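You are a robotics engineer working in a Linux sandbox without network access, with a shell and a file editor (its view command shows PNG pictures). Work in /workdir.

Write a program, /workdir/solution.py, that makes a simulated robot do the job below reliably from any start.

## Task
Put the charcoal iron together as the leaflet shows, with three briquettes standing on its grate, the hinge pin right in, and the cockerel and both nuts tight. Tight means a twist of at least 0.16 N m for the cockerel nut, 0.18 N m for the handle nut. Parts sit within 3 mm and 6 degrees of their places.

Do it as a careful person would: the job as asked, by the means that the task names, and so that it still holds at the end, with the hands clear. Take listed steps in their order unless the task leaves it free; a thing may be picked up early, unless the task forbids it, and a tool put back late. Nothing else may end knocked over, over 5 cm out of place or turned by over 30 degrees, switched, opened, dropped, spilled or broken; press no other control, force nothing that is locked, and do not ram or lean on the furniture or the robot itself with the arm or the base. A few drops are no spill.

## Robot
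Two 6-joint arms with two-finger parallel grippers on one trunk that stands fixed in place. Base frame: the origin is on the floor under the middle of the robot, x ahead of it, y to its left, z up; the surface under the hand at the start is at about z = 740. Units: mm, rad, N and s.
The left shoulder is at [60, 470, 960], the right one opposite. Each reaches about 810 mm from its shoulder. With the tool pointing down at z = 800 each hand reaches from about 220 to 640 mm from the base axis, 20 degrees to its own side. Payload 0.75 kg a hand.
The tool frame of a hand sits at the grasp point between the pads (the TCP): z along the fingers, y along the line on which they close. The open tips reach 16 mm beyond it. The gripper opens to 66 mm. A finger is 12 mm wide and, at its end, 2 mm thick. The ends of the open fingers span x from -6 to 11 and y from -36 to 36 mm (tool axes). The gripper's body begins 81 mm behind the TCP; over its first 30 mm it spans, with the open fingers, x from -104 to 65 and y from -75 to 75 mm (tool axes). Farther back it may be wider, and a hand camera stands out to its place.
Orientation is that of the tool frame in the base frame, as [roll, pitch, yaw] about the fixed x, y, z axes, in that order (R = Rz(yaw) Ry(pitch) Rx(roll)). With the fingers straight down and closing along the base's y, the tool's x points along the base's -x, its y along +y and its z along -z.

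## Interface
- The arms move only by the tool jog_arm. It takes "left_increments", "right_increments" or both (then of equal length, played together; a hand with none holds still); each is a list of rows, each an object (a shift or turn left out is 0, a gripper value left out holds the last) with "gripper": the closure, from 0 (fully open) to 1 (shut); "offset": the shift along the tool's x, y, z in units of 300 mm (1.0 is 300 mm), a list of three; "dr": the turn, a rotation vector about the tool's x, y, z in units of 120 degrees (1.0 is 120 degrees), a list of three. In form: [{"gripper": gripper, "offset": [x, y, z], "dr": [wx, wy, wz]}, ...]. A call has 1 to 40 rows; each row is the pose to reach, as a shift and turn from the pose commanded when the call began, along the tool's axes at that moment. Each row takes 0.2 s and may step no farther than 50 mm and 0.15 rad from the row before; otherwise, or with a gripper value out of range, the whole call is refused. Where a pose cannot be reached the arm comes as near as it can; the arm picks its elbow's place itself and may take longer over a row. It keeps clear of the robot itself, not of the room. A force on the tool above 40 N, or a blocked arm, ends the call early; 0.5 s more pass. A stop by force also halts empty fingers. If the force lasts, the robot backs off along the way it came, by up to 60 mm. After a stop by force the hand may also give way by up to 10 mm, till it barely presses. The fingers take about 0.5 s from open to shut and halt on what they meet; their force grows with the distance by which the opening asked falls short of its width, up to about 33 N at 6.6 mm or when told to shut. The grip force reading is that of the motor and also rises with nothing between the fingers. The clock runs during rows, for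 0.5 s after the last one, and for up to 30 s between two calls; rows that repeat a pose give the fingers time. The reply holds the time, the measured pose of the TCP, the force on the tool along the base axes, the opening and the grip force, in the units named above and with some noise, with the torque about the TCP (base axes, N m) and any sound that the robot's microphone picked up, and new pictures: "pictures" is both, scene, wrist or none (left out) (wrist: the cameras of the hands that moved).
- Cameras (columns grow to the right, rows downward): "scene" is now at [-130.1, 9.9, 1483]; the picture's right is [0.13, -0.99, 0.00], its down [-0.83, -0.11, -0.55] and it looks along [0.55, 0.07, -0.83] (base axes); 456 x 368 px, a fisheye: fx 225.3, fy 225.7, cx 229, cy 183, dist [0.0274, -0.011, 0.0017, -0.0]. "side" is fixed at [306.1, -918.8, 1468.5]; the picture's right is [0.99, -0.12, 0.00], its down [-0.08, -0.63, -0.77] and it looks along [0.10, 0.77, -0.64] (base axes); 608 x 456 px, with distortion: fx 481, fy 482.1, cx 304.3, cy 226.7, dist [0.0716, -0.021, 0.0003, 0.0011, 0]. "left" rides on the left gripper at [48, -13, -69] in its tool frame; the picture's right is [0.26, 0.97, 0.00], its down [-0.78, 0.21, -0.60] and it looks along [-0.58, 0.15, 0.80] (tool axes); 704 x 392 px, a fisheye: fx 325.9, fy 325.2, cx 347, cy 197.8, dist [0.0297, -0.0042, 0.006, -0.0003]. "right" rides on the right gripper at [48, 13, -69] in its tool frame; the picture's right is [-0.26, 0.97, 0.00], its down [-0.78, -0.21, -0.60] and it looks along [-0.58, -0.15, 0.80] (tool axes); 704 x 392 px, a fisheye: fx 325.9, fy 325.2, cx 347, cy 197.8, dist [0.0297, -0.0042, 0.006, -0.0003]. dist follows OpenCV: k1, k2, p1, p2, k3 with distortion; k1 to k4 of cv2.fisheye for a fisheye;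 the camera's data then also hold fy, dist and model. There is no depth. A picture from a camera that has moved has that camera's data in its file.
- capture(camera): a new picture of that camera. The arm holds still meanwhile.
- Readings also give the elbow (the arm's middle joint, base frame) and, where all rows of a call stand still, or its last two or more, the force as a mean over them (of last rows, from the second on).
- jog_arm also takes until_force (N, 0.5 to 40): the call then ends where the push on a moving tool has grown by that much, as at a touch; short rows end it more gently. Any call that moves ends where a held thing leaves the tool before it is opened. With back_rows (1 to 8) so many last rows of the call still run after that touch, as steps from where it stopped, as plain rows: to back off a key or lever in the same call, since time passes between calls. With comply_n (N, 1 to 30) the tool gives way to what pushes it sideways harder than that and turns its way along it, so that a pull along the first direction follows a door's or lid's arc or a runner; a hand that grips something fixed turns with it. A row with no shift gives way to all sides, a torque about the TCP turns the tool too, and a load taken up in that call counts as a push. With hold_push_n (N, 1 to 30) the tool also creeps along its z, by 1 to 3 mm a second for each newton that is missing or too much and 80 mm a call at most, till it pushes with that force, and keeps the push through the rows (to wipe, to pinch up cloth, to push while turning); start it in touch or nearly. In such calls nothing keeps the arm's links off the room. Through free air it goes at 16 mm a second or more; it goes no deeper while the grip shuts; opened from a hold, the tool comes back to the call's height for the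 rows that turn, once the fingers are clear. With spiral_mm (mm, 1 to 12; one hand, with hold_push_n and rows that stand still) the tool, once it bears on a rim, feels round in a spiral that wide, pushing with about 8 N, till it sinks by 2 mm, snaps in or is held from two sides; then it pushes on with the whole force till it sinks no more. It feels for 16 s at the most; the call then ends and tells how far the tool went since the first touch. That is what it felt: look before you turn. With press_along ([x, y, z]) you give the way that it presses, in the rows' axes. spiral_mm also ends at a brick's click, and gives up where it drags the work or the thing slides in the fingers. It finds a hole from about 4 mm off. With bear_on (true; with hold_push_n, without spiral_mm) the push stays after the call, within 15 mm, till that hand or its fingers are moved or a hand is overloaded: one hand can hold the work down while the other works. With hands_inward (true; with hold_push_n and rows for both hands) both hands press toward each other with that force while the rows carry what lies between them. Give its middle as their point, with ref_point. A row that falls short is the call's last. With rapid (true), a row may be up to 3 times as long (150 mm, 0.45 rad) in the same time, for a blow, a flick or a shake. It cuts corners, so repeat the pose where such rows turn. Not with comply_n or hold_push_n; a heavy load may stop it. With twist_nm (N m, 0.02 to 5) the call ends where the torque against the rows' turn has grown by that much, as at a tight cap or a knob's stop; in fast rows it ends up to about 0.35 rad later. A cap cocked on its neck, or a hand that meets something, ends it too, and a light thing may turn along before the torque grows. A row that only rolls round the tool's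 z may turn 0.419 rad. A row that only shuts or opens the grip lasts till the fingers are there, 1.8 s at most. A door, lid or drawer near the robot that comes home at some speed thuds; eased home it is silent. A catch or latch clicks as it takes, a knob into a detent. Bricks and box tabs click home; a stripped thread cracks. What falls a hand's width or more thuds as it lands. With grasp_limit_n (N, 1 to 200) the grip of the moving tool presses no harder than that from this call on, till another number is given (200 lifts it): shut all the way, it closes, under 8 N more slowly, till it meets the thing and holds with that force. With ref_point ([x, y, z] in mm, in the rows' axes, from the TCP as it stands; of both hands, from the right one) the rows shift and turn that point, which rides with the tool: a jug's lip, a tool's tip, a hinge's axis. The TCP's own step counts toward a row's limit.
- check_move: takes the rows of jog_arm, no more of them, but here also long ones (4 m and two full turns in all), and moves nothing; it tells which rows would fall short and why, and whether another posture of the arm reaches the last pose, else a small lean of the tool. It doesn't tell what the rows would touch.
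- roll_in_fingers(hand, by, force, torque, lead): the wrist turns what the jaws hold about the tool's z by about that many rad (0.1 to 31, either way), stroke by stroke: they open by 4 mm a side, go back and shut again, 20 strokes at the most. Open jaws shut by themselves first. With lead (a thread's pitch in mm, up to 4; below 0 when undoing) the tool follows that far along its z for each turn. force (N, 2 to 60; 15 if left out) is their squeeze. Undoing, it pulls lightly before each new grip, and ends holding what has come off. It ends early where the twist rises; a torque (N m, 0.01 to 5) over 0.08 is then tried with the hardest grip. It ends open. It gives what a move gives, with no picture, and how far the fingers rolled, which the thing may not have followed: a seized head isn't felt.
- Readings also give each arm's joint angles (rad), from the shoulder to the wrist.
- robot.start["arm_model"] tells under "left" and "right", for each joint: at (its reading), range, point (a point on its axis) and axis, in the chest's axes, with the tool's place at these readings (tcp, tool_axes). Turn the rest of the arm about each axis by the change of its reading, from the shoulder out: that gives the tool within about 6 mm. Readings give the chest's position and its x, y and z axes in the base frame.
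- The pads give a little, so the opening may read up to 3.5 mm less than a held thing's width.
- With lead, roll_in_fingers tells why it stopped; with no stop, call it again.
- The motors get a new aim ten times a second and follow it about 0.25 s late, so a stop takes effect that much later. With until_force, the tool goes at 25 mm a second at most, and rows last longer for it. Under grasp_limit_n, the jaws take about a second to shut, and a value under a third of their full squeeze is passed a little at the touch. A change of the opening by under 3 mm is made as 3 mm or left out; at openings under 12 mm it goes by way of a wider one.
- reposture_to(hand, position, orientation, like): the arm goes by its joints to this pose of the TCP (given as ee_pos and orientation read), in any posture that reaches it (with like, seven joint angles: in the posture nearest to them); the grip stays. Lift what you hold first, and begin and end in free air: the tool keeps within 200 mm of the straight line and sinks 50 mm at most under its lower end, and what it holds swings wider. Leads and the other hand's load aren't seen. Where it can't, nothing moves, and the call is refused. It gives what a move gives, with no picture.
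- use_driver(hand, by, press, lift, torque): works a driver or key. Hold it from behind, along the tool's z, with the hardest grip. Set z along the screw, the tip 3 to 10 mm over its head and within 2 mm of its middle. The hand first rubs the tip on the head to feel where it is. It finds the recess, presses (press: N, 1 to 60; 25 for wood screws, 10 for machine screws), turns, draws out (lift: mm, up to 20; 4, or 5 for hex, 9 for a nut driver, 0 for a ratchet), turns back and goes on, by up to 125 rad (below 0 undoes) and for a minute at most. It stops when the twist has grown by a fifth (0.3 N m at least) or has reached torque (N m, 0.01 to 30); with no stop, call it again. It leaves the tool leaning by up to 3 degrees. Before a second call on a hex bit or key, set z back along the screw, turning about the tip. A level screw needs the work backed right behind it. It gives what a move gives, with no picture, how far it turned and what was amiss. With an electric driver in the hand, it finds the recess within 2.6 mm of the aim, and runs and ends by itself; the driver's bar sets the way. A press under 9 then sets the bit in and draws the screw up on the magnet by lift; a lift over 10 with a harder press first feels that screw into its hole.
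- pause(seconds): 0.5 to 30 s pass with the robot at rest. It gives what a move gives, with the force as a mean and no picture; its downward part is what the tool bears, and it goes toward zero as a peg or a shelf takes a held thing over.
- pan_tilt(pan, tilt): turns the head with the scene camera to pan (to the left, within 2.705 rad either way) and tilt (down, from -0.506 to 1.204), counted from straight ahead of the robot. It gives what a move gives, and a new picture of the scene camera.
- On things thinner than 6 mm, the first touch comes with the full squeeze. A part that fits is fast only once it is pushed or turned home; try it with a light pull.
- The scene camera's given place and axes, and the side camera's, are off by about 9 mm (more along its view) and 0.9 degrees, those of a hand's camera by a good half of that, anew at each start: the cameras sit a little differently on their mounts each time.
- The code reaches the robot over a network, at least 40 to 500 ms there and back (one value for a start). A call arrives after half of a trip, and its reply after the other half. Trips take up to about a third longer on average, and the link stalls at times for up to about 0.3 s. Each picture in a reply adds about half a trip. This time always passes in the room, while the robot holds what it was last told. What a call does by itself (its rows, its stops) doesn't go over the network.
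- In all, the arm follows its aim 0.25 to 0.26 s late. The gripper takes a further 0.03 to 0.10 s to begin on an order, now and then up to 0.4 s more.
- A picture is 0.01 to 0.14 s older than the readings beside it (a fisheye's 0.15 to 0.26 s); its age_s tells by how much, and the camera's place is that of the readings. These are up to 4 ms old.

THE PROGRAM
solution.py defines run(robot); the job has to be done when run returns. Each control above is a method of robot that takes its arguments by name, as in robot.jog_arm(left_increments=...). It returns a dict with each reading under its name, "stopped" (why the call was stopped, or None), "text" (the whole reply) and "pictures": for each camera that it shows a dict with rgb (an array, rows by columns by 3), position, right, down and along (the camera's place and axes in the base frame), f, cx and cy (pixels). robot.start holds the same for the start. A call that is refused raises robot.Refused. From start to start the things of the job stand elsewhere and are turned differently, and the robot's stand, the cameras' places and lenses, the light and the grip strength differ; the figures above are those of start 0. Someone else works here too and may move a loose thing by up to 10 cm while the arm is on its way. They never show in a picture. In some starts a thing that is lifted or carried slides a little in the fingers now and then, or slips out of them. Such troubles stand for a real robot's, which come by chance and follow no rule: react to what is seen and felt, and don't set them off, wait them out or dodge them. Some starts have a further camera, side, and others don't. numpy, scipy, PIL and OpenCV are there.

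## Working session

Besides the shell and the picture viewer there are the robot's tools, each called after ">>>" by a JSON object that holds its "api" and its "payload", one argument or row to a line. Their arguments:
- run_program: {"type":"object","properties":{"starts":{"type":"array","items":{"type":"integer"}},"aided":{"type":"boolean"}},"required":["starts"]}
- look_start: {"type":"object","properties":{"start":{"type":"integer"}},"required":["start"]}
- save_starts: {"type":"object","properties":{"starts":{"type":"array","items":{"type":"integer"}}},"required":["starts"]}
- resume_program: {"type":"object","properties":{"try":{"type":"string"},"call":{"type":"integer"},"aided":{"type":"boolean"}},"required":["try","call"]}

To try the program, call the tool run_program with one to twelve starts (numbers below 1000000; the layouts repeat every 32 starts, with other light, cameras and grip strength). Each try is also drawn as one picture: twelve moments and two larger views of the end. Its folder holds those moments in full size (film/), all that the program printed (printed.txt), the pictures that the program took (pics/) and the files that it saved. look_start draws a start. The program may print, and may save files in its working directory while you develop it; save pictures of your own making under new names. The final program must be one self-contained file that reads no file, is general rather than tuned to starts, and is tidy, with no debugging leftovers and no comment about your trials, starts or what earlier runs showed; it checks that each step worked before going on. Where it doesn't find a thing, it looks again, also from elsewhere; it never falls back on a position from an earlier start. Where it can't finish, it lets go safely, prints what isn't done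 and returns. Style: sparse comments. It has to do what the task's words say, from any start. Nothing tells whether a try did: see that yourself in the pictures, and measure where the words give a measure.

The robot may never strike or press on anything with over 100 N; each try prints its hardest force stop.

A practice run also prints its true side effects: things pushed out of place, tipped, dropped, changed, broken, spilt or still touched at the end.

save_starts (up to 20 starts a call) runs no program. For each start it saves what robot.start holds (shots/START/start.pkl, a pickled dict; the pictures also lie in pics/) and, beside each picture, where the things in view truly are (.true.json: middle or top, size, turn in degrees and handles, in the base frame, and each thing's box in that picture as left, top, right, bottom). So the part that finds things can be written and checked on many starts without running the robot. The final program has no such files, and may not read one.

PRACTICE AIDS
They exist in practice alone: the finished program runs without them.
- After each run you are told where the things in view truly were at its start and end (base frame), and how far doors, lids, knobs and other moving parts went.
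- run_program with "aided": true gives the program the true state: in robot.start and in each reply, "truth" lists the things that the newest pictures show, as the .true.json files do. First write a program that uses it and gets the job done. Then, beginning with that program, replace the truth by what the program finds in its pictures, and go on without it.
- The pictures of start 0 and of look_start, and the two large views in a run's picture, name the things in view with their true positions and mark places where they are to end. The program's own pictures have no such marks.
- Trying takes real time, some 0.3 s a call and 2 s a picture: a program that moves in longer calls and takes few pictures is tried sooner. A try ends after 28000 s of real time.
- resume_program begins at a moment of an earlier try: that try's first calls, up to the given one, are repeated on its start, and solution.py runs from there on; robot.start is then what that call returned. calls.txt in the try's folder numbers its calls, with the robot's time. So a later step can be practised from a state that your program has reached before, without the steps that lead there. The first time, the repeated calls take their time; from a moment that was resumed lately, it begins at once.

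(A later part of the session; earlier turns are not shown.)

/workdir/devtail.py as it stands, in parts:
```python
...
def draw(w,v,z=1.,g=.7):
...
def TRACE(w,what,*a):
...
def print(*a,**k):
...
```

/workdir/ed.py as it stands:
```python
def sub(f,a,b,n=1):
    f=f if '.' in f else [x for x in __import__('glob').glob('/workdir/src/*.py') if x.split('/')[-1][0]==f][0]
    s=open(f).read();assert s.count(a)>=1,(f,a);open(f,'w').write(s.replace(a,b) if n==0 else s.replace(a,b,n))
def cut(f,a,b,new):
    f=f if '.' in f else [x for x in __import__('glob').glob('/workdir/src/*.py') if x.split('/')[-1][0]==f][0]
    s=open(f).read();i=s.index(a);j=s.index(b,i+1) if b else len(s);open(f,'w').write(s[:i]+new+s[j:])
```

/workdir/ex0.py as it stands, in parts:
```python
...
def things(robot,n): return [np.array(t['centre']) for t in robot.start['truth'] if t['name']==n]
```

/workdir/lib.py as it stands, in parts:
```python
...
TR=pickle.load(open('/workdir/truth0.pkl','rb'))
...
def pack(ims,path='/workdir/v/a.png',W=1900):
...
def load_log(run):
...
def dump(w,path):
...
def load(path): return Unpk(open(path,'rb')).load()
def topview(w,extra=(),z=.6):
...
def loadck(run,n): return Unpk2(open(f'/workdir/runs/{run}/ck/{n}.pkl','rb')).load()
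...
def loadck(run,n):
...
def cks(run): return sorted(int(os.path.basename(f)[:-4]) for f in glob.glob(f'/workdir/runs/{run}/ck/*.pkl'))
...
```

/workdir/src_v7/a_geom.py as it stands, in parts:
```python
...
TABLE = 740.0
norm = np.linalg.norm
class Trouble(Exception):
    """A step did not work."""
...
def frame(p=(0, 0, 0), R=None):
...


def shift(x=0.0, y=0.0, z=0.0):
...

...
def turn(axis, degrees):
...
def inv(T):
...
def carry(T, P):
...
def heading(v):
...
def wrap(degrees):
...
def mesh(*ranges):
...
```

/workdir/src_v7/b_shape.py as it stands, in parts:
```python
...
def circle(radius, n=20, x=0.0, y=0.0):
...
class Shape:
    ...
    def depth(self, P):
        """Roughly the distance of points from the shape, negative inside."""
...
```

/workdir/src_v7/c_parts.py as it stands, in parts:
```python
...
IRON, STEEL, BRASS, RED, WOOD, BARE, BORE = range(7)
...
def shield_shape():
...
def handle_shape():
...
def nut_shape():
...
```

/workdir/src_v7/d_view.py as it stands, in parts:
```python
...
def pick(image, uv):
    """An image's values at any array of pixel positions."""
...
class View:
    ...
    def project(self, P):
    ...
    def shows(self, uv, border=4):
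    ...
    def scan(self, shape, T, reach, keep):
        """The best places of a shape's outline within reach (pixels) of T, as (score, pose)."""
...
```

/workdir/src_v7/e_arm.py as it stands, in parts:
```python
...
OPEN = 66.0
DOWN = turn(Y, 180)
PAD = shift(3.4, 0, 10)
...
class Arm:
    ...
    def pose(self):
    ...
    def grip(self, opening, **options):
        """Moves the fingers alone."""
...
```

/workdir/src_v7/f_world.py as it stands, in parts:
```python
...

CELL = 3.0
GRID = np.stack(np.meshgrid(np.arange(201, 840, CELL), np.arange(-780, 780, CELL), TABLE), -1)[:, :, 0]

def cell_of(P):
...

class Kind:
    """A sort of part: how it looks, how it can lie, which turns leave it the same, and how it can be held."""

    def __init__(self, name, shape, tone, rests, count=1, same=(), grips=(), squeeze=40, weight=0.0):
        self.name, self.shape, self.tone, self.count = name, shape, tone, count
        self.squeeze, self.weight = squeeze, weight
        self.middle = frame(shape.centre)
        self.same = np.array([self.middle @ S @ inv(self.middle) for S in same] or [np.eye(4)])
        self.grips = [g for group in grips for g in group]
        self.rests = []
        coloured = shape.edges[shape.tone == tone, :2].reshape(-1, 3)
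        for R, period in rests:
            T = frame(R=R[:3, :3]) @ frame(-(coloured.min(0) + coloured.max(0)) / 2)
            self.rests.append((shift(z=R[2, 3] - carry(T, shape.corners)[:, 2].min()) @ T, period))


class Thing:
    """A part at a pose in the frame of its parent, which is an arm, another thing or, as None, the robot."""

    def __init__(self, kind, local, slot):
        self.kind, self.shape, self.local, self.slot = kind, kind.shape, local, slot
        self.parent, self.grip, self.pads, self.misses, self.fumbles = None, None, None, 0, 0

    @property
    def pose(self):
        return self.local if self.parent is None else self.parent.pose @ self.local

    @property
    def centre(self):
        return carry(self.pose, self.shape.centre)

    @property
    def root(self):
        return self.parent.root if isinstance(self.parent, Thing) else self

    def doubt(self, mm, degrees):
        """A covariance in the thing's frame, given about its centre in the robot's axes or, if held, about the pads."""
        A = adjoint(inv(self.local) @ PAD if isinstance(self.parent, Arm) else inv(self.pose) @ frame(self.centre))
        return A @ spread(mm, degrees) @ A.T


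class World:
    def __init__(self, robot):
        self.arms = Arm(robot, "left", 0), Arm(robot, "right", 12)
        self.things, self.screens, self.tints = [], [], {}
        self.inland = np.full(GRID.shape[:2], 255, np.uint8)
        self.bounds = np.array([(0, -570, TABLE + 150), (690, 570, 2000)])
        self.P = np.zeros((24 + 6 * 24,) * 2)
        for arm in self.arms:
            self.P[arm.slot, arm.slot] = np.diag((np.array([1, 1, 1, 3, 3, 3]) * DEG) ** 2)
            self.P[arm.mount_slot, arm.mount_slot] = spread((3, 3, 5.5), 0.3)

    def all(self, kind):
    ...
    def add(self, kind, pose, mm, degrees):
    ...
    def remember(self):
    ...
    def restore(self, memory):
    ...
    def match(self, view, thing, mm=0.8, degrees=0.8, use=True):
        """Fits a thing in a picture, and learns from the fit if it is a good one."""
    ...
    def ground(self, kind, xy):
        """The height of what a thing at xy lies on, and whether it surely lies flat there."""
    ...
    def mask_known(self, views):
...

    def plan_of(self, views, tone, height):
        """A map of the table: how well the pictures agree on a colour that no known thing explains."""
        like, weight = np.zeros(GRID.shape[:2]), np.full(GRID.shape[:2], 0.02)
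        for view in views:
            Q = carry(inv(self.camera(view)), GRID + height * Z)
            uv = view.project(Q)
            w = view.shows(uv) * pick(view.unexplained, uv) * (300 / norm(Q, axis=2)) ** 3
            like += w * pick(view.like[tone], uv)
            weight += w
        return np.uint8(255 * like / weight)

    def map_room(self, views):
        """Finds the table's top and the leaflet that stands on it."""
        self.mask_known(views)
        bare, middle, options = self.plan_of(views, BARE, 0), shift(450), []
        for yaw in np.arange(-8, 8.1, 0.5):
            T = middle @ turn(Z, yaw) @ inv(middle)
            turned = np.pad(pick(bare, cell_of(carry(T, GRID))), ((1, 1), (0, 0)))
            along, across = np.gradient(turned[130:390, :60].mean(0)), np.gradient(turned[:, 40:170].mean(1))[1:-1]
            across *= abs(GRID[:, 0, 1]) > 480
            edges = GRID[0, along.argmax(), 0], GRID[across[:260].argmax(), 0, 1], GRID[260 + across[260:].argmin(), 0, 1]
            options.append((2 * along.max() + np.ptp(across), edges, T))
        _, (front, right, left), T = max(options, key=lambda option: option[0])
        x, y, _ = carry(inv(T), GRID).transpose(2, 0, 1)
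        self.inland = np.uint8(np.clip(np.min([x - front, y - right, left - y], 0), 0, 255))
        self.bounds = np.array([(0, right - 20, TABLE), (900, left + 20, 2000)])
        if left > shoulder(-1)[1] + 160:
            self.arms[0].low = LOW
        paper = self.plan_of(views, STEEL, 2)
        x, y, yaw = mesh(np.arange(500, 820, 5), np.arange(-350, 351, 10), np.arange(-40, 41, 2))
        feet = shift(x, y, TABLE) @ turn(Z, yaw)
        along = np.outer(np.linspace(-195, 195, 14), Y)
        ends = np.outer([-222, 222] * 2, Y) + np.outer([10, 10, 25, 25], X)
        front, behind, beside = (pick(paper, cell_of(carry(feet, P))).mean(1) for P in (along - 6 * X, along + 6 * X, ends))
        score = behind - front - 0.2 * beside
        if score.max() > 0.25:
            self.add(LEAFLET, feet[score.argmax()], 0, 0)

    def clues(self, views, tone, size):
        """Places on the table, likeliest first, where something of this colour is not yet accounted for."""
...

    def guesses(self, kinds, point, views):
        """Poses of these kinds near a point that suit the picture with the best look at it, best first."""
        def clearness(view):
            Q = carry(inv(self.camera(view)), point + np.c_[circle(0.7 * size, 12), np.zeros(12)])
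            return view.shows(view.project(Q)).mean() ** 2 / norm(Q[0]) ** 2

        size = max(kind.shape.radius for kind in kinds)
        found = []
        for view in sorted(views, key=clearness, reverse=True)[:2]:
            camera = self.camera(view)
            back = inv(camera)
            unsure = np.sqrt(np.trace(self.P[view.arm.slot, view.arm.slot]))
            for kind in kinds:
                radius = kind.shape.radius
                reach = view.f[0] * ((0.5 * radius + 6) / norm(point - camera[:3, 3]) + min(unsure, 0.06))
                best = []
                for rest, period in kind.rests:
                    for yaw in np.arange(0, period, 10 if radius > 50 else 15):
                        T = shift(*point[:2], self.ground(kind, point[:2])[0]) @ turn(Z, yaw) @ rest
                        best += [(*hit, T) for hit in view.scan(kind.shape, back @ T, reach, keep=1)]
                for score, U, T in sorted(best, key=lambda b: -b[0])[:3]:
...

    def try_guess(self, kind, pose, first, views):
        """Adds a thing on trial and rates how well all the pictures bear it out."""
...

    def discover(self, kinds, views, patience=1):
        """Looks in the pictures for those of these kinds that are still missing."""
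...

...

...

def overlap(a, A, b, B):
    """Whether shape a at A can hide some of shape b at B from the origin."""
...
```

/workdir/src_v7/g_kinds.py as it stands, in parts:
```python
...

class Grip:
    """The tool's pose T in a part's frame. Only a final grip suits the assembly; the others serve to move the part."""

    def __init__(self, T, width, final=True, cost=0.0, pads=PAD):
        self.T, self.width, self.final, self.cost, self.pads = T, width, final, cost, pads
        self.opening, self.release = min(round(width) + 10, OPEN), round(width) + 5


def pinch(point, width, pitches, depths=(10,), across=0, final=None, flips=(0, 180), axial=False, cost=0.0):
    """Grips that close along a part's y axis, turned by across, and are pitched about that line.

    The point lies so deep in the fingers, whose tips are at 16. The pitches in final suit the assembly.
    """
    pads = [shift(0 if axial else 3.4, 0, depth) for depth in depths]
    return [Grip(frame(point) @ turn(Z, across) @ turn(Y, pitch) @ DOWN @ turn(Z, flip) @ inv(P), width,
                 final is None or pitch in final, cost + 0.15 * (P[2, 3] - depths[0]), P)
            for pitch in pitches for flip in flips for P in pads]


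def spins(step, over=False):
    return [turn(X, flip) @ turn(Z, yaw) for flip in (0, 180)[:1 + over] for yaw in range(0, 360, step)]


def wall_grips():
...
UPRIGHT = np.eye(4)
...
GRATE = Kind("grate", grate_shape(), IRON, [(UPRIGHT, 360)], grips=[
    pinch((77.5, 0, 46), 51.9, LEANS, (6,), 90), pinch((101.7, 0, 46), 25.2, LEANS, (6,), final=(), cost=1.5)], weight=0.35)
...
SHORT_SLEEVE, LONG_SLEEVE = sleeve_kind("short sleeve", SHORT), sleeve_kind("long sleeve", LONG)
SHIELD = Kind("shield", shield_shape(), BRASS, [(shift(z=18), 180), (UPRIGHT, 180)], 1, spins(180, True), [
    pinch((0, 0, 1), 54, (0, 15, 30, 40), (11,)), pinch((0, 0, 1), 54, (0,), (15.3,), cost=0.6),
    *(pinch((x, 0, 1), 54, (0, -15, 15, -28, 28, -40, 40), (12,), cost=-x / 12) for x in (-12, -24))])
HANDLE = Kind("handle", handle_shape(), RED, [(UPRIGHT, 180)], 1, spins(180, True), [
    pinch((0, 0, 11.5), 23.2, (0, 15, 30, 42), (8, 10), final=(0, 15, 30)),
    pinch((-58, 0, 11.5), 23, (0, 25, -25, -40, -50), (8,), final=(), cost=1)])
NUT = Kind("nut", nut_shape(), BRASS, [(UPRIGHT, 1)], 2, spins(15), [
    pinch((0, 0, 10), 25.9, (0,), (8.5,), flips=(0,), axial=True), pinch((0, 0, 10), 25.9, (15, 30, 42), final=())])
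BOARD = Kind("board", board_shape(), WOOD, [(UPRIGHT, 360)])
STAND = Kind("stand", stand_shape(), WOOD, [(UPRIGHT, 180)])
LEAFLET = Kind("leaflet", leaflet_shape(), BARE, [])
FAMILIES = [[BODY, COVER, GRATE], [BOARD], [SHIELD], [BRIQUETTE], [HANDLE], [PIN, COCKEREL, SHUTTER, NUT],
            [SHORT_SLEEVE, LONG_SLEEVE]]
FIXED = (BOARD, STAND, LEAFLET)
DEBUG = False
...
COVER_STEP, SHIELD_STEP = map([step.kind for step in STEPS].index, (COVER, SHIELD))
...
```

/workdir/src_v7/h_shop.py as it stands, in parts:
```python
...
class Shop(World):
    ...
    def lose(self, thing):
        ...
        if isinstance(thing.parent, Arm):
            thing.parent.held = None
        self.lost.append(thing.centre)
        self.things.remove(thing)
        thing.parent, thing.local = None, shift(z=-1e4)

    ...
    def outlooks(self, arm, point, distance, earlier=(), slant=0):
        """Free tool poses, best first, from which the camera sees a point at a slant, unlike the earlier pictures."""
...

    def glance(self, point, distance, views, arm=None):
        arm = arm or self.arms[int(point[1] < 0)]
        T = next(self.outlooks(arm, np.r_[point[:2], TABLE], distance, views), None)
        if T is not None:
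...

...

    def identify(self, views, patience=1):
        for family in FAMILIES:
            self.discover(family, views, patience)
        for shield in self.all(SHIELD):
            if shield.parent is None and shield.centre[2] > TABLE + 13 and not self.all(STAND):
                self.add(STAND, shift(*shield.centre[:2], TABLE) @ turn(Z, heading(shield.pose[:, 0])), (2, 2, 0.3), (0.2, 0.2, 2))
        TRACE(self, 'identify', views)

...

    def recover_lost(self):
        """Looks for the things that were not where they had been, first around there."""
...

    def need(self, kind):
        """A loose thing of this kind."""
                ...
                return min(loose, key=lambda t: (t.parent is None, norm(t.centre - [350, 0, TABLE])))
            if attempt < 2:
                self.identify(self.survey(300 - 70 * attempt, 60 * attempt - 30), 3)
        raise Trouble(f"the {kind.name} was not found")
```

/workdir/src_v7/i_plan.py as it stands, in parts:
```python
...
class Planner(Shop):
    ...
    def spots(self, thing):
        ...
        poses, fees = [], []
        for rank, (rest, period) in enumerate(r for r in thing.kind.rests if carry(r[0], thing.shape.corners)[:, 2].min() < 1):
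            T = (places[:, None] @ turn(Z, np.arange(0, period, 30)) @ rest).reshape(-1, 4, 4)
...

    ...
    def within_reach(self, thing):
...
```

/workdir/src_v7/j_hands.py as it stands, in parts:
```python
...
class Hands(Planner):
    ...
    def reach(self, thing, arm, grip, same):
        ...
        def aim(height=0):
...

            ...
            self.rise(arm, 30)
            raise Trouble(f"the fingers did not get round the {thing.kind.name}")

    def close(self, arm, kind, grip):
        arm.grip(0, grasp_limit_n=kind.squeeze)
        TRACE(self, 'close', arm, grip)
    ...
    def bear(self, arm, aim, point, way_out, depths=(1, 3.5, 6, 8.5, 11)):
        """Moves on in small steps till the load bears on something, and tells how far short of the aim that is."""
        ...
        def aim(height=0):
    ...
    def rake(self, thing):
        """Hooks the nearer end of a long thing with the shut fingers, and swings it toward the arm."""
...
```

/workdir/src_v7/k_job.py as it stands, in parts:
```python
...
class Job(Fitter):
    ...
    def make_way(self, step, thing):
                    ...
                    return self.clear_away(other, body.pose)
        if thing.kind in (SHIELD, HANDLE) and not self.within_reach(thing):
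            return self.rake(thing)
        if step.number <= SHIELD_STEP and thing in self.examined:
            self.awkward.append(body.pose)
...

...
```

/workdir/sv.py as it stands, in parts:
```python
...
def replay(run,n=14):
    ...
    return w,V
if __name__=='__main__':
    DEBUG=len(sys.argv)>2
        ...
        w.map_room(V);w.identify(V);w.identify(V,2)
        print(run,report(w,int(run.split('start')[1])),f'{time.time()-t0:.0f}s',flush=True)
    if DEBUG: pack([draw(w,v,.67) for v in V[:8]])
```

View /workdir/v/a.png

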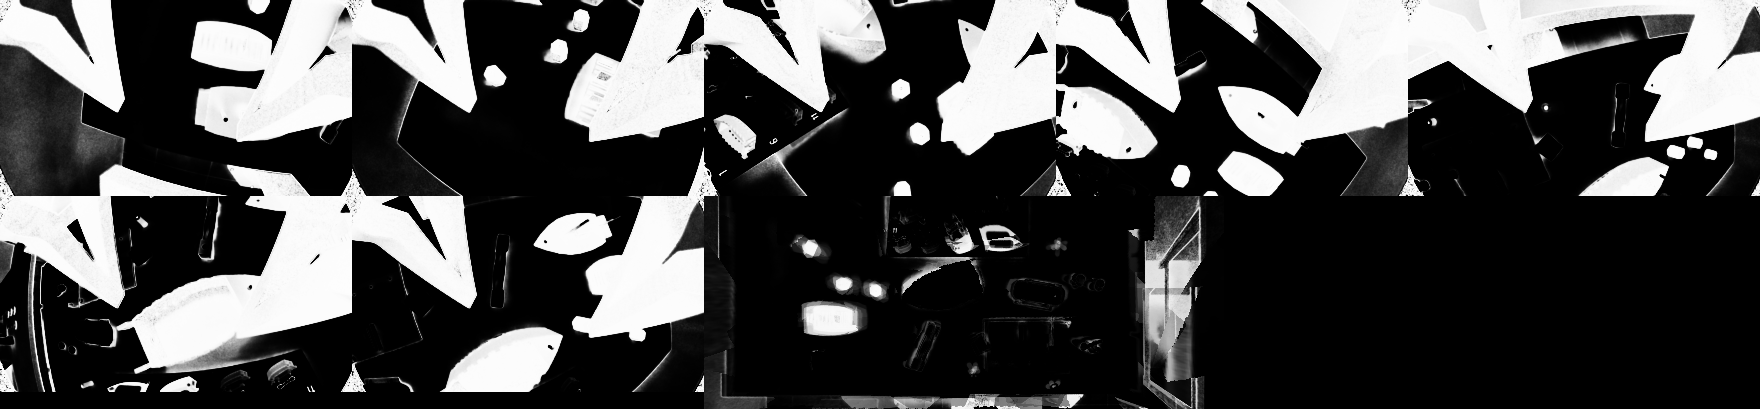

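```bash
cd /workdir && cat > t20.py <<'E'
exec(open('/workdir/sv.py').read().split("if __name__")[0])
w,V=replay('030_start158')
om=World.match
def m(s,view,thing,*a,**k):
    f=om(s,view,thing,*a,**k)
    if thing.kind in (GRATE,) and f.count>0 and len(s.things)>2: print('      v',V.index(view),f'sc{f.score:.2f} n{f.count:.0f} sh{f.share:.2f} d{f.doubt:.1f}',f.good,thing.centre.round(),heading(thing.pose[:,0]).round())
    return f
World.match=m
w.discover(FAMILIES[0],V);print([(t.kind.name,t.centre.round(),t.rating) for t in w.things])
w.discover(FAMILIES[1],V);w.map_room(V);print([(t.kind.name,t.pose[:3,3].round(),heading(t.pose[:,0]).round()) for t in w.things])
pack([np.dstack([w.plan_of(V,k,2)]*3).transpose(1,0,2)[::-1,::-1] for k in (STEEL,BARE)]+[topview(w)])
E
OMP_NUM_THREADS=1 python3 t20.py | cut -c1-400
```

```text
      v 1 sc0.41 n665 sh0.58 d13.5 False [487. 390. 768.] -100.0
[('lid', array([342., 331., 791.]), np.float64(0.7727371151379058)), ('body', array([561.,  61., 787.]), np.float64(0.5922914854509932))]
[('lid', array([336., 430., 740.]), np.float64(-87.0)), ('body', array([587., -34., 740.]), np.float64(105.0)), ('board', array([ 384., -198.,  740.]), np.float64(0.0)), ('leaflet', array([530., 210., 740.]), np.float64(34.0))]
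```

View /workdir/v/a.png

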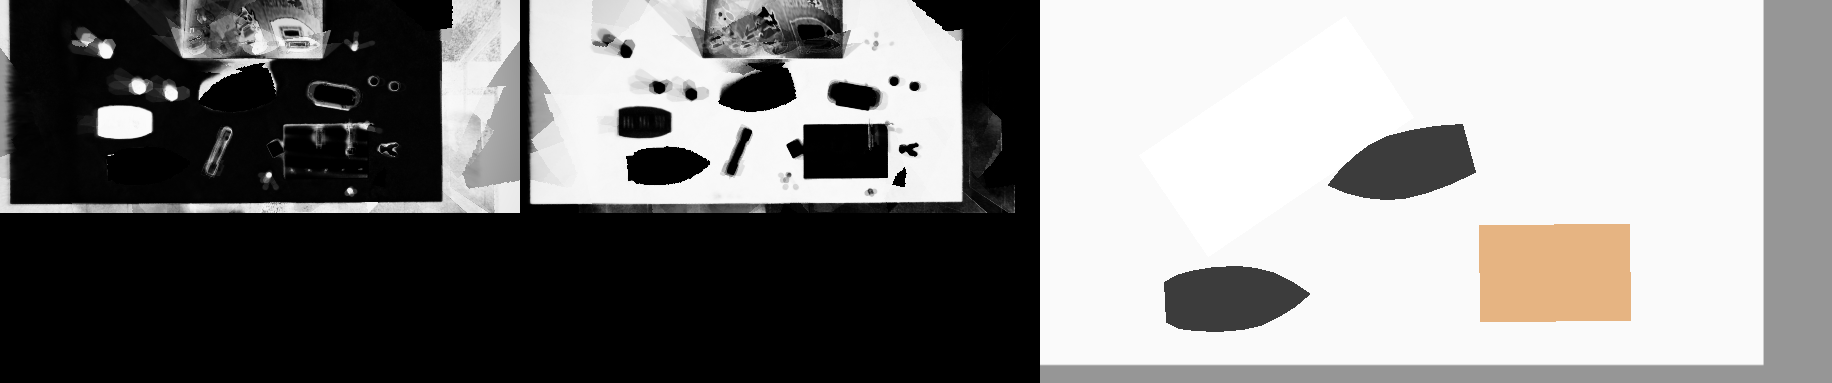

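```bash
cd /workdir && cat > t21.py <<'E'
exec(open('/workdir/lib.py').read())
w=loadck('030_start148',702);t=w.all(SHIELD)[0];print(carry(t.pose,[[-74,0,1],[74,0,1],[0,27,1],[0,-27,1]]));b=w.all(BOARD)[0];print(carry(b.pose,[[80,125,8],[-80,125,8]]))
for st in range(32):
    x=[x for x in TR[st] if x['name']=='heat shield'][0];c=np.array(x['centre'])[:2]-[60,-470];print(st,round(norm(c)),round(abs(wrap(2*(heading(c)-x['yaw']))/2)),end=' | ')
print()
for run in sorted(glob.glob('runs/02[6-9]*')+glob.glob('runs/03*')):
    run=run[5:]
    try: w=loadck(run,cks(run)[1])
    except Exception as e: continue
    for t in w.all(LEAFLET): print(run,t.pose[:2,3].round(),heading(t.pose[:,0]).round(),end=' | ')
L=load_log('030_start148');print([l['n'] for l in L[-8:] if l['reply']['pictures']])
pack([cv2.imread(p['file'])[::-1,::-1] for l in L[-8:] for p in l['reply']['pictures'].values()])
E
OMP_NUM_THREADS=1 python3 t21.py; ls runs | tr '\n' ' '
```

```text
[[ 507.33 -185.62  746.62]
 [ 593.02  -65.07  741.31]
 [ 528.25 -109.68  745.72]
 [ 572.1  -141.    742.2 ]]
[[ 524.42 -111.43  748.21]
 [ 364.42 -110.36  748.56]]
0 535 84 | 1 533 60 | 2 507 69 | 3 548 48 | 4 519 77 | 5 580 33 | 6 636 68 | 7 568 56 | 8 593 63 | 9 531 70 | 10 474 66 | 11 562 24 | 12 620 89 | 13 608 50 | 14 586 72 | 15 581 66 | 16 610 61 | 17 463 65 | 18 520 66 | 19 524 78 | 20 681 89 | 21 450 85 | 22 527 56 | 23 540 63 | 24 502 66 | 25 529 87 | 26 600 57 | 27 698 32 | 28 596 82 | 29 573 67 | 30 551 54 | 31 627 53 | 
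026_start18 [ 710. -180.] -4.0 | 027_start18 [ 710. -180.] -4.0 | 028_start100 [690. -60.] 2.0 | 028_start111 [660.  60.] -2.0 | 028_start119 [685. -50.] 0.0 | 028_start137 [680. -30.] 0.0 | 029_start132 [690. -60.] 2.0 | 029_start140 [710. -30.] 2.0 | 029_start143 [660.  60.] -2.0 | 029_start151 [685. -50.] 0.0 | 030_start134 [755.   0.] 6.0 | 030_start148 [760.  70.] 2.0 | 030_start158 [530. 210.] 34.0 | 030_start159 [705. -40.] 0.0 | [697, 702]
002_start1 004_start1 005_start1 005_start3 006_start3 006_start8 007_start3 008_start7 009_start7 010_start11 010_start16 011_start0 011_start1 011_start2 011_start3 012_start1 012_start12 012_start15 012_start18 012_start2 012_start23 012_start27 012_start4 012_start5 012_start6 012_start8 012_start9 013_start1 013_start12 013_start18 013_start2 014_start1 014_start2 015_start18 015_start21 016_start1 016_start12 016_start18 016_start2 017_start18 018_start18 019_start18 020_start18 021_start18 022_start18 023_start18 024_start18 025_start18 026_start18 027_start18 028_start100 028_start111 028_start119 028_start137 029_start132 029_start140 029_start143 029_start151 030_start134 030_start148 030_start158 030_start159 
```

View /workdir/v/a.png

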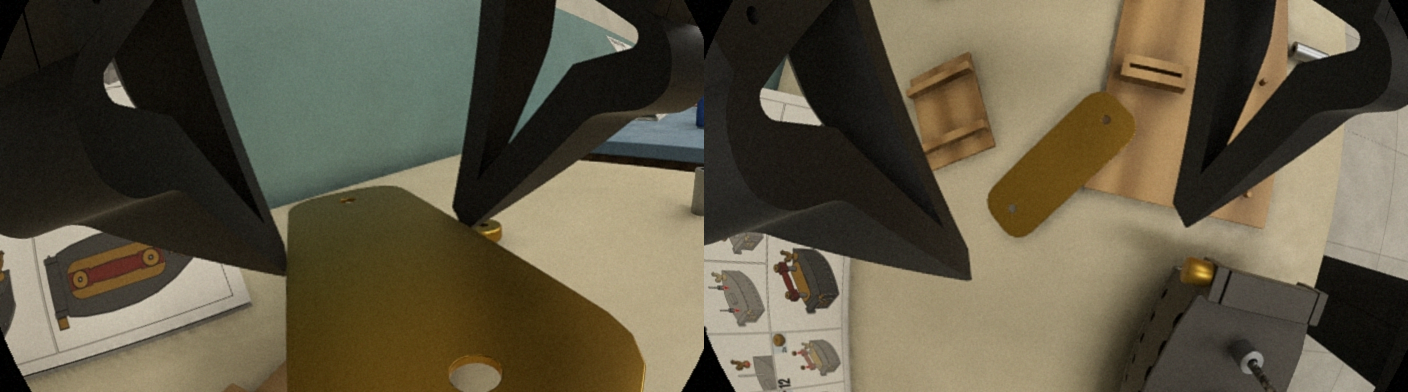

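```bash
cd /workdir && python3 - <<'E'
from ed import *
# kinds with tumbles
cut('f','class Kind:','class Thing:','''class Kind:
    """A sort of part: how it looks, how it can lie, which turns leave it the same, and how it can be held.

    Each rest is a turn and the period of its heading. After a fall it may also lie in one of the tumbles,
    the first of which is a stop on the way to setting it upright.
    """

    def __init__(self, name, shape, tone, rests, count=1, same=(), grips=(), squeeze=40, weight=0.0, tumbles=()):
        self.name, self.shape, self.tone, self.count = name, shape, tone, count
        self.squeeze, self.weight = squeeze, weight
        middle = frame(shape.centre)
        self.same = np.array([middle @ S @ inv(middle) for S in same] or [np.eye(4)])
        self.grips = [g for group in grips for g in group]
        self.rests, self.tumbles = ([(self.laid(R), period) for R, period in ways] for ways in (rests, tumbles))

    def laid(self, R):
        coloured = self.shape.edges[self.shape.tone == self.tone, :2].reshape(-1, 3)
        T = frame(R=R[:3, :3]) @ frame(-(coloured.min(0) + coloured.max(0)) / 2)
        return shift(z=R[2, 3] - carry(T, self.shape.corners)[:, 2].min()) @ T


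''')
sub('f','self.things, self.screens, self.tints = [], [], {}','self.things, self.screens, self.tints, self.fallen = [], [], {}, set()')
sub('f','''        front, behind, beside = (pick(paper, cell_of(carry(feet, P))).mean(1) for P in (along - 6 * X, along + 6 * X, ends))
        score = behind - front - 0.2 * beside
        if score.max() > 0.25:''','''        beside, front, *behind = (pick(paper, cell_of(carry(feet, P))).mean(1)
                                  for P in (ends, *(along + d * X for d in (-8, 6, 25, 50))))
        score = np.min(behind, 0) - 0.6 * front - 0.2 * beside
        if score.max() > 0.2:''')
sub('f','''        paper = self.plan_of(views, STEEL, 2)''','''        paper = self.plan_of(views, BARE, 2, absent=True)''')
sub('f','''    def plan_of(self, views, tone, height):
        """A map of the table: how well the pictures agree on a colour that no known thing explains."""''','''    def plan_of(self, views, tone, height, absent=False):
        """A map of the table: how well the pictures agree on a colour, or its absence, that no known thing explains."""''')
sub('f','like += w * pick(view.like[tone], uv)','like += w * abs(absent - pick(view.like[tone], uv))')
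cut('f','    def guesses(','    def try_guess','''    def guesses(self, options, point, views):
        """Poses near a point, for kinds and their rests, that suit the pictures with the best look at it, best first."""
        def clearness(view):
            Q = carry(inv(self.camera(view)), point + np.c_[circle(0.7 * size, 12), np.zeros(12)])
            return view.shows(view.project(Q)).mean() ** 2 / norm(Q[0]) ** 2

        size = max(kind.shape.radius for kind, _ in options)
        found = []
        for view in sorted(views, key=clearness, reverse=True)[:2]:
            camera = self.camera(view)
            back = inv(camera)
            unsure = np.sqrt(np.trace(self.P[view.arm.slot, view.arm.slot]))
            for kind, rests in options:
                radius = kind.shape.radius
                reach = view.f[0] * ((0.5 * radius + 6) / norm(point - camera[:3, 3]) + min(unsure, 0.06))
                best = []
                for rest, period in rests:
                    for yaw in np.arange(0, period, 10 if radius > 50 else 15):
                        T = shift(*point[:2], self.ground(kind, point[:2])[0]) @ turn(Z, yaw) @ rest
                        best += [(*hit, T) for hit in view.scan(kind.shape, back @ T, reach, keep=1)]
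                for score, U, T in sorted(best, key=lambda b: -b[0])[:3]:
                    centre = carry(T, kind.shape.centre)
                    ray = camera[:3, :3] @ carry(U, kind.shape.centre)
                    moved = camera[:3, 3] + ray * (centre[2] - camera[2, 3]) / ray[2] - centre
                    found.append((score, kind, frame(moved) @ T, view))
        return [guess for score, *guess in sorted(found, key=lambda f: -f[0]) if score > 0.3]

''')
cut('f','    def discover(','def overlap','''    def best_of(self, guesses, views):
        before, trials = self.remember(), [(0.0, None)]
        for guess in guesses:
            trials.append((self.try_guess(*guess, views).rating, guess))
            self.restore(before)
        return max(trials, key=lambda trial: trial[0])

    def discover(self, kinds, views, patience=1):
        """Looks in the pictures for those of these kinds that are still missing, and takes the plainest first."""
        def missing():
            return [kind for kind in kinds if len(self.all(kind)) < kind.count]

        def taken(point):
            return any(t.shape.depth(carry(inv(t.pose), [point - 12 * Z]))[0] < 6 for t in self.things if t.kind.tone == tone)

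        if not missing():
            return
        self.mask_known(views)
        tone, size = kinds[0].tone, min(np.ptp(kind.shape.corners, axis=0)[:2].min() for kind in missing())
        points = self.clues(views, tone, size)[:patience * (4 + 3 * len(kinds))]
        for needed in (0.6, LIKELY):
            likely = []
            for point in points:
                if missing() and not taken(point):
                    options = [(kind, kind.rests + kind.tumbles * (kind in self.fallen)) for kind in missing()]
                    rating, guess = self.best_of(self.guesses(options, point, views)[:6], views)
                    if DEBUG and guess: print('   ', point, guess[0].name, round(rating, 2))
                    if rating > needed:
                        self.try_guess(*guess, views)
                    elif rating > LIKELY:
                        likely.append((rating, point))
            points = [point for _, point in sorted(likely, key=lambda trial: -trial[0])]


''')
sub('f','CELL = 3.0\n','LIKELY = 0.42  # the least rating of a find\nCELL = 3.0\n')
# grips
cut('g','class Grip:','def spins','''class Grip:
    """The tool's pose T in a part's frame. Only a final grip suits the assembly; the others serve to move the part.

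    A grip that skims goes on down from T till the fingertips touch what the part lies on.
    """

    def __init__(self, T, width, final=True, cost=0.0, pads=PAD, skims=False):
        self.T, self.width, self.final, self.cost, self.pads, self.skims = T, width, final, cost, pads, skims
        self.opening, self.release = min(round(width) + 10, OPEN), round(width) + 5


def pinch(point, width, pitches, depths=(10,), across=0, roll=0, final=None, flips=(0, 180), axial=False, cost=0.0):
    """Grips that close along a part's y axis, turned by across or roll, and are pitched about that line.

    The point lies so deep in the fingers, whose tips are at 16. The pitches in final suit the assembly.
    """
    pads = [shift(0 if axial else 3.4, 0, depth) for depth in depths]
    return [Grip(frame(point) @ turn(X, roll) @ turn(Z, across) @ turn(Y, pitch) @ DOWN @ turn(Z, flip) @ inv(P), width,
                 final is None or pitch in final, cost + 0.15 * (P[2, 3] - depths[0]), P, P[2, 3] > 16)
            for pitch in pitches for flip in flips for P in pads]


''')
cut('g','SHIELD = Kind','BOARD = Kind','''SHIELD = Kind("shield", shield_shape(), BRASS, [(shift(z=18), 180), (UPRIGHT, 180)], 1, spins(180, True), [
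    pinch((0, 0, 1), 54, (0, 15, 30, 40), (11,)),
    *(pinch((x, 0, 1), 54, (0, -15, 15, -28, 28, -40, 40), (12,), cost=-x / 16) for x in (-12, -24, -35, -46)),
    *(pinch((x, 0, 1), 54, (0, -15, 15), (19,), cost=4 - x / 16) for x in (0, -20))])
HANDLE = Kind("handle", handle_shape(), RED, [(UPRIGHT, 180)], 1, spins(180, True), [
    pinch((0, 0, 11.5), 23.2, (0, 15, 30, 42), (8, 10), final=(0, 15, 30)),
    pinch((-58, 0, 11.5), 23, (0, 25, -25, -40, -50), (8,), final=(), cost=1),
    pinch((-58, 0, 11.5), 23, (-40, -50), (8,), roll=90, final=(), cost=1)],
    tumbles=[(turn(Y, 90), 180), (turn(X, 90), 180)])
NUT = Kind("nut", nut_shape(), BRASS, [(UPRIGHT, 1)], 2, spins(15), [
    pinch((0, 0, 10), 25.9, (0,), (8.5,), flips=(0,), axial=True), pinch((0, 0, 10), 25.9, (15, 30, 42), final=()),
    pinch((0, 0, 8), 25.9, (132, 139), (13,), final=())],
    tumbles=[(turn(X, 90), 360), (turn(X, 48), 360), (turn(X, 180), 1)])
''')
sub('j','''            raise Trouble(f"the fingers did not get round the {thing.kind.name}")
''','''            raise Trouble(f"the fingers did not get round the {thing.kind.name}")
        if grip.skims:
            self.bear(arm, aim(), PAD, Z, (3, 5, 7, 9))
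''')
sub('i','''        for rank, (rest, period) in enumerate(r for r in thing.kind.rests if carry(r[0], thing.shape.corners)[:, 2].min() < 1):''',
'''        rests = thing.kind.rests + thing.kind.tumbles[:thing.kind in self.fallen]
        for rank, (rest, period) in enumerate(r for r in rests if carry(r[0], thing.shape.corners)[:, 2].min() < 1):''')
sub('h','''            thing.parent.held = None
''','''            thing.parent.held = None
        if thing.parent:
            self.fallen.add(thing.kind)
''')
sub('h','''    def glance(self, point, distance, views, arm=None):
        arm = arm or self.arms[int(point[1] < 0)]
        T = next(self.outlooks(arm, np.r_[point[:2], TABLE], distance, views), None)''','''    def glance(self, point, distance, views, arm=None, slant=0):
        arm = arm or self.arms[int(point[1] < 0)]
        T = next(self.outlooks(arm, np.r_[point[:2], TABLE], distance, views, slant), None)''')
cut('h','    def recover_lost','    def need','''    def scrutinize(self, thing):
        """Decides from near by how a thing has come to lie."""
        kind, views = thing.kind, []
        for _ in range(2):
            self.glance(thing.centre, 150, views, slant=35)
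        self.things.remove(thing)
        options = [(kind, [rest]) for rest in kind.rests + kind.tumbles]
        rating, guess = self.best_of(self.guesses(options, thing.centre, views), views)
        TRACE(self, 'scrutinize', thing, rating, guess and guess[1][2, :3])
        if rating > LIKELY:
            self.try_guess(*guess, views)
        else:
            self.things.append(thing)

    def recover_lost(self):
        """Looks for the things that were not where they had been, first around there."""
        known = list(self.things)
        for point in self.lost:
            views = [self.last_view]
            for distance, dx, dy in ((280, 0, 0), (330, 0, 0), (250, 70, 70), (250, -70, -70), (250, 70, -70), (250, -70, 70)):
                if self.missing():
                    self.glance(point[:2] + [dx, dy], distance, views)
                    for thing in self.things:
                        if thing.kind is not LEAFLET:
                            self.match(views[-1], thing)
                    self.identify(views[-3:])
        self.lost = []
        for thing in [t for t in self.things if t.kind in self.fallen and t not in known]:
            self.scrutinize(thing)

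''')
sub('h','''            if attempt < 2:
                self.identify(''','''            if attempt < 2:
                self.fallen.add(kind)
                self.identify(''')
sub('k','''        if thing.kind in (SHIELD, HANDLE) and not self.within_reach(thing):
            return self.rake(thing)
        if step.number <= SHIELD_STEP and thing in self.examined:''','''        if thing in self.examined and thing.kind in (SHIELD, HANDLE) and not self.within_reach(thing):
            return self.rake(thing)
        if thing in self.examined and step.number <= SHIELD_STEP:''')
E
grep -n "\.middle\|pinch(.*, 90, \|slope))" src/*.py | cut -c1-150
```

```text
src/g_kinds.py:38:            grips.append(pinch((x, s * (half_width(x) - WALL / 2), RIM - 9), WALL, leans, (7,), s * slope))
src/g_kinds.py:56:    pinch((0, 0, 36), 32.9, (0, 15, 30, 45), (8,)), pinch((0, 0, 30), 38, (45, 90), (7,), 90, final=(), cost=1)], 15)
src/g_kinds.py:59:    pinch((40, 0, 9.3), 11.3, (0, -25, 25, -45, 45), (12.8,), 90, final=(), cost=0.5),
src/g_kinds.py:65:    pinch((0, 0, 7.5), 16, (60, 90, 120), (10.5, 12), final=())])
src/g_kinds.py:68:    pinch((1.3, 0, 33), 35.5, (-130, -100, -75, -60, -52, 52, 60, 75, 100, 130), (12, 14), 90, final=()),
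src/g_kinds.py:69:    pinch((0, 0, 4), 25, (-125, -100, -75, 75, 100, 125), (11,), 90, final=(), cost=2)])
```

```bash
cd /workdir && export OMP_NUM_THREADS=1; sed -i "s/f'{time.time()-t0:.0f}s',flush=True)/f'{time.time()-t0:.0f}s',[(*t.pose[:2,3].round().tolist(),round(heading(t.pose[:,0]))) for t in w.all(LEAFLET)],flush=True)/" sv.py; (python3 sv.py '030_*'; python3 sv.py '028_*') > sv1.txt 2>&1 & (python3 sv.py '029_*'; python3 sv.py '012_start1*') > sv2.txt 2>&1; wait; cat sv1.txt sv2.txt | cut -c1-260
```

```text
030_start134 bod65 lid71 gra56 shi70 bri75 bri74 bri77 han66 hin45 coc56 shu66 nut75 nut73 sho69 sho70 lon70 lon68 off [-3. -3.  0.] 44s [(755.0, 30.0, 2)]
030_start148 bod64 lid68 gra47 shi72 bri67 bri58 bri57 han58 hin45 coc67 shu73 nut77 nut67 sho77 sho64 lon81 lon56 off [ 3. -3.  0.] 44s [(760.0, 60.0, 0)]
030_start158 bod59 lid77 gra51 shi80 bri75 bri76 bri73 han67 hin50 coc63 shu73 nut76 nut76 sho69 sho63 lon75 lon76 off [-7.  2. -0.] 44s [(650.0, -40.0, 10)]
030_start159 bod70 lid80 gra58 shi76 bri79 bri83 bri79 han63 hin51 coc65 shu66 nut74 nut77 sho75 sho74 lon78 lon74 off [-2. -2. -0.] 36s [(705.0, -50.0, 0)]
028_start100 bod65 lid74 gra56 shi76 bri82 bri80 bri78 han73 hin46 coc65 shu74 nut74 nut73 sho75 sho80 lon73 lon57 [126.  91. -20.] off [-1.  4. -0.] 36s [(690.0, -70.0, 2)]
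028_start111 bod70 lid77 gra60 shi77 bri79 bri76 bri76 han69 hin49 coc58 shu72 nut75 nut72 sho71 sho63 lon76 lon82 off [ 1.  1. -0.] 30s [(660.0, 60.0, -2)]
028_start119 bod69 lid77 gra53 shi79 bri78 bri76 bri79 han67 hin44 coc60 shu69 nut71 nut74 sho73 sho68 lon71 lon78 off [ 2. -5. -0.] 34s [(685.0, -60.0, 2)]
028_start137 bod67 lid76 gra55 shi76 bri80 bri78 bri80 han71 hin44 coc64 shu76 nut75 nut76 sho75 sho76 lon77 lon80 off [ 3.  3. -0.] 31s [(680.0, -30.0, 0)]
029_start132 bod66 lid81 gra61 shi78 bri84 bri82 bri81 han70 hin48 coc66 shu74 nut74 nut75 sho76 sho76 lon71 lon59 off [-2.  3. -0.] 29s [(695.0, -60.0, 2)]
029_start140 bod70 lid77 gra61 shi73 bri78 bri81 bri75 han69 hin47 coc64 shu72 nut76 nut71 sho76 sho74 lon75 lon74 off [ 0. -2. -0.] 26s [(710.0, -30.0, 2)]
029_start143 bod70 lid71 gra60 shi77 bri80 bri81 bri78 han64 hin46 coc58 shu71 nut71 nut75 sho78 sho65 lon79 lon83 off [ 1.  2. -0.] 31s [(660.0, 60.0, -2)]
029_start151 bod71 lid79 gra57 shi78 bri80 bri83 bri79 han69 hin44 coc64 shu73 nut75 nut75 sho74 sho72 lon73 lon82 off [ 2. -5. -0.] 33s [(685.0, -50.0, 0)]
012_start1 bod52 lid75 gra55 shi67 bri74 bri73 bri74 han63 hin49 coc58 shu68 nut74 nut70 sho71 sho64 lon63 lon60 off [ 7. -4.  0.] 41s [(690.0, 30.0, 0)]
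012_start12 bod55 lid80 gra60 shi74 bri80 bri78 bri77 han63 hin51 coc58 shu76 nut77 nut74 sho68 sho71 lon73 lon75 off [ 1. -3. -0.] 42s [(715.0, -30.0, 2)]
012_start15 bod61 lid79 gra58 shi73 bri82 bri82 bri82 han63 hin51 coc57 shu72 nut77 nut74 sho68 sho63 lon80 lon74 off [0. 1. 0.] 34s [(660.0, 60.0, -4)]
012_start18 bod58 lid70 gra54 shi74 bri66 bri70 bri65 han69 hin51 coc58 shu72 nut74 nut78 sho69 sho66 lon58 lon55 off [ 3. -2. -0.] 50s [(710.0, -180.0, -4)]
```

```bash
cd /workdir && export OMP_NUM_THREADS=1; cat > t22.py <<'E'
exec(open('/workdir/sv.py').read().split("if __name__")[0])
w,V=replay('028_start100')
for family in FAMILIES[:2]: w.discover(family,V)
w.map_room(V)
for f in FAMILIES[:-1]: w.discover(f,V)
DEBUG=True
w.identify(V);print([(t.kind.name,t.centre.round(),t.pose[2,2].round()) for t in w.things if t.kind.tone==STEEL]);print([(x['name'],x['centre'],x['tilt']) for x in TR[4] if 'sleeve' in x['name']])
t=w.all(LONG_SLEEVE)[-1]
ims=[]
for v in V:
    Q=carry(inv(w.camera(v)),t.centre);uv=v.project(Q)
    if v.shows(uv[None])[0]:
        x,y=np.int32((v.size-uv)*3);a=np.pad(draw(w,v,3),((150,150),(150,150),(0,0)));ims.append(a[y:y+300,x:x+300])
pack(ims)
E
python3 t22.py | cut -c1-400; cat > t23.py <<'E'
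exec(open('/workdir/sv.py').read().split("if __name__")[0])
out={}
for run in sorted(glob.glob('runs/02[89]_*')+glob.glob('runs/030*')+glob.glob('runs/012*')):
    w,V=replay(run[5:])
    for family in FAMILIES[:2]: w.discover(family,V)
    w.mask_known(V);out[run[5:]]=w.plan_of(V,BARE,2,True),w.plan_of(V,STEEL,2)
pickle.dump(out,open('plans.pkl','wb'))
E
nohup python3 t23.py > /dev/null 2>&1 &
```

```text
    [429. -36. 753.] short sleeve 0.75
    [ 354. -498.  753.] long sleeve 0.73
    [ 456. -447.  753.] short sleeve 0.8
    [ 405. -411.  753.] long sleeve 0.57
    [ 528. -327.  753.] long sleeve 0.57
    [ 591. -351.  753.] long sleeve 0.28
    [ 411. -276.  753.] long sleeve 0.33
    [ 420. -276.  753.] long sleeve 0.32
    [ 585. -276.  753.] long sleeve 0.21
    [ 528. -327.  753.] long sleeve 0.57
[('short sleeve', array([429., -36., 750.]), np.float64(1.0)), ('long sleeve', array([ 353., -498.,  759.]), np.float64(1.0)), ('short sleeve', array([ 455., -446.,  750.]), np.float64(1.0)), ('long sleeve', array([ 529., -319.,  748.]), np.float64(0.0))]
[('short sleeve', [430.0, -40.0, 750.0], 0), ('long sleeve', [403.0, -413.0, 767.0], 0), ('short sleeve', [454.0, -448.0, 750.0], 0), ('long sleeve', [353.0, -500.0, 759.0], 0)]
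```

View /workdir/v/a.png

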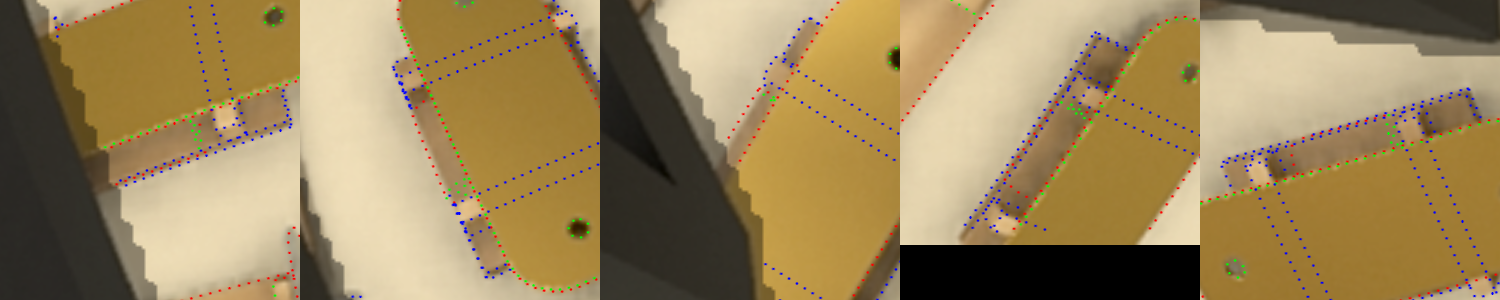

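```bash
cd /workdir && export OMP_NUM_THREADS=1; python3 - <<'E'
from ed import *
cut('h','    def identify(','        TRACE','''    def identify(self, views, patience=1):
        for family in FAMILIES:
            self.discover(family, views, patience)
            for shield in self.all(SHIELD):
                if shield.parent is None and shield.centre[2] > TABLE + 13 and not self.all(STAND):
                    self.add(STAND, shift(*shield.centre[:2], TABLE) @ turn(Z, heading(shield.pose[:, 0])), (2, 2, 0.3), (0.2, 0.2, 2))
''')
E
sleep 330; cat > t24.py <<'E'
exec(open('/workdir/lib.py').read())
PL=pickle.load(open('plans.pkl','rb'))
x, y, yaw = mesh(np.arange(500, 820, 5), np.arange(-350, 351, 10), np.arange(-40, 41, 2))
feet = shift(x, y, TABLE) @ turn(Z, yaw)
along = np.outer(np.linspace(-195, 195, 14), Y)
ends = np.outer([-222, 222] * 2, Y) + np.outer([10, 10, 25, 25], X)
ims=[]
for run,(paper,steel) in PL.items():
    beside, front, *behind = (pick(paper, cell_of(carry(feet, P))) for P in (ends, *(along + d * X for d in (-6, 6, 25, 50))))
    step=np.maximum(behind[0]-front,0).mean(1)
    score=step+0.5*np.mean(behind,2).min(0)-0.3*beside.mean(1)
    i=score.argmax();far=(abs(x-x[i])>30)|(abs(yaw-yaw[i])>8)
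    print(run,x[i],y[i],yaw[i],score[i].round(2),score[far].max().round(2),end=' | ')
    im=np.dstack([paper]*3);P=np.int32(cell_of(carry(feet[i],np.array([[0,-207,0],[0,207,0.]]))));cv2.line(im,P[0],P[1],(0,0,255));ims.append(im.transpose(1,0,2)[::-1,::-1][:100,110:410])
pack(ims)
E
ls plans.pkl && python3 t24.py
```

```text
ls: cannot access 'plans.pkl': No such file or directory
```

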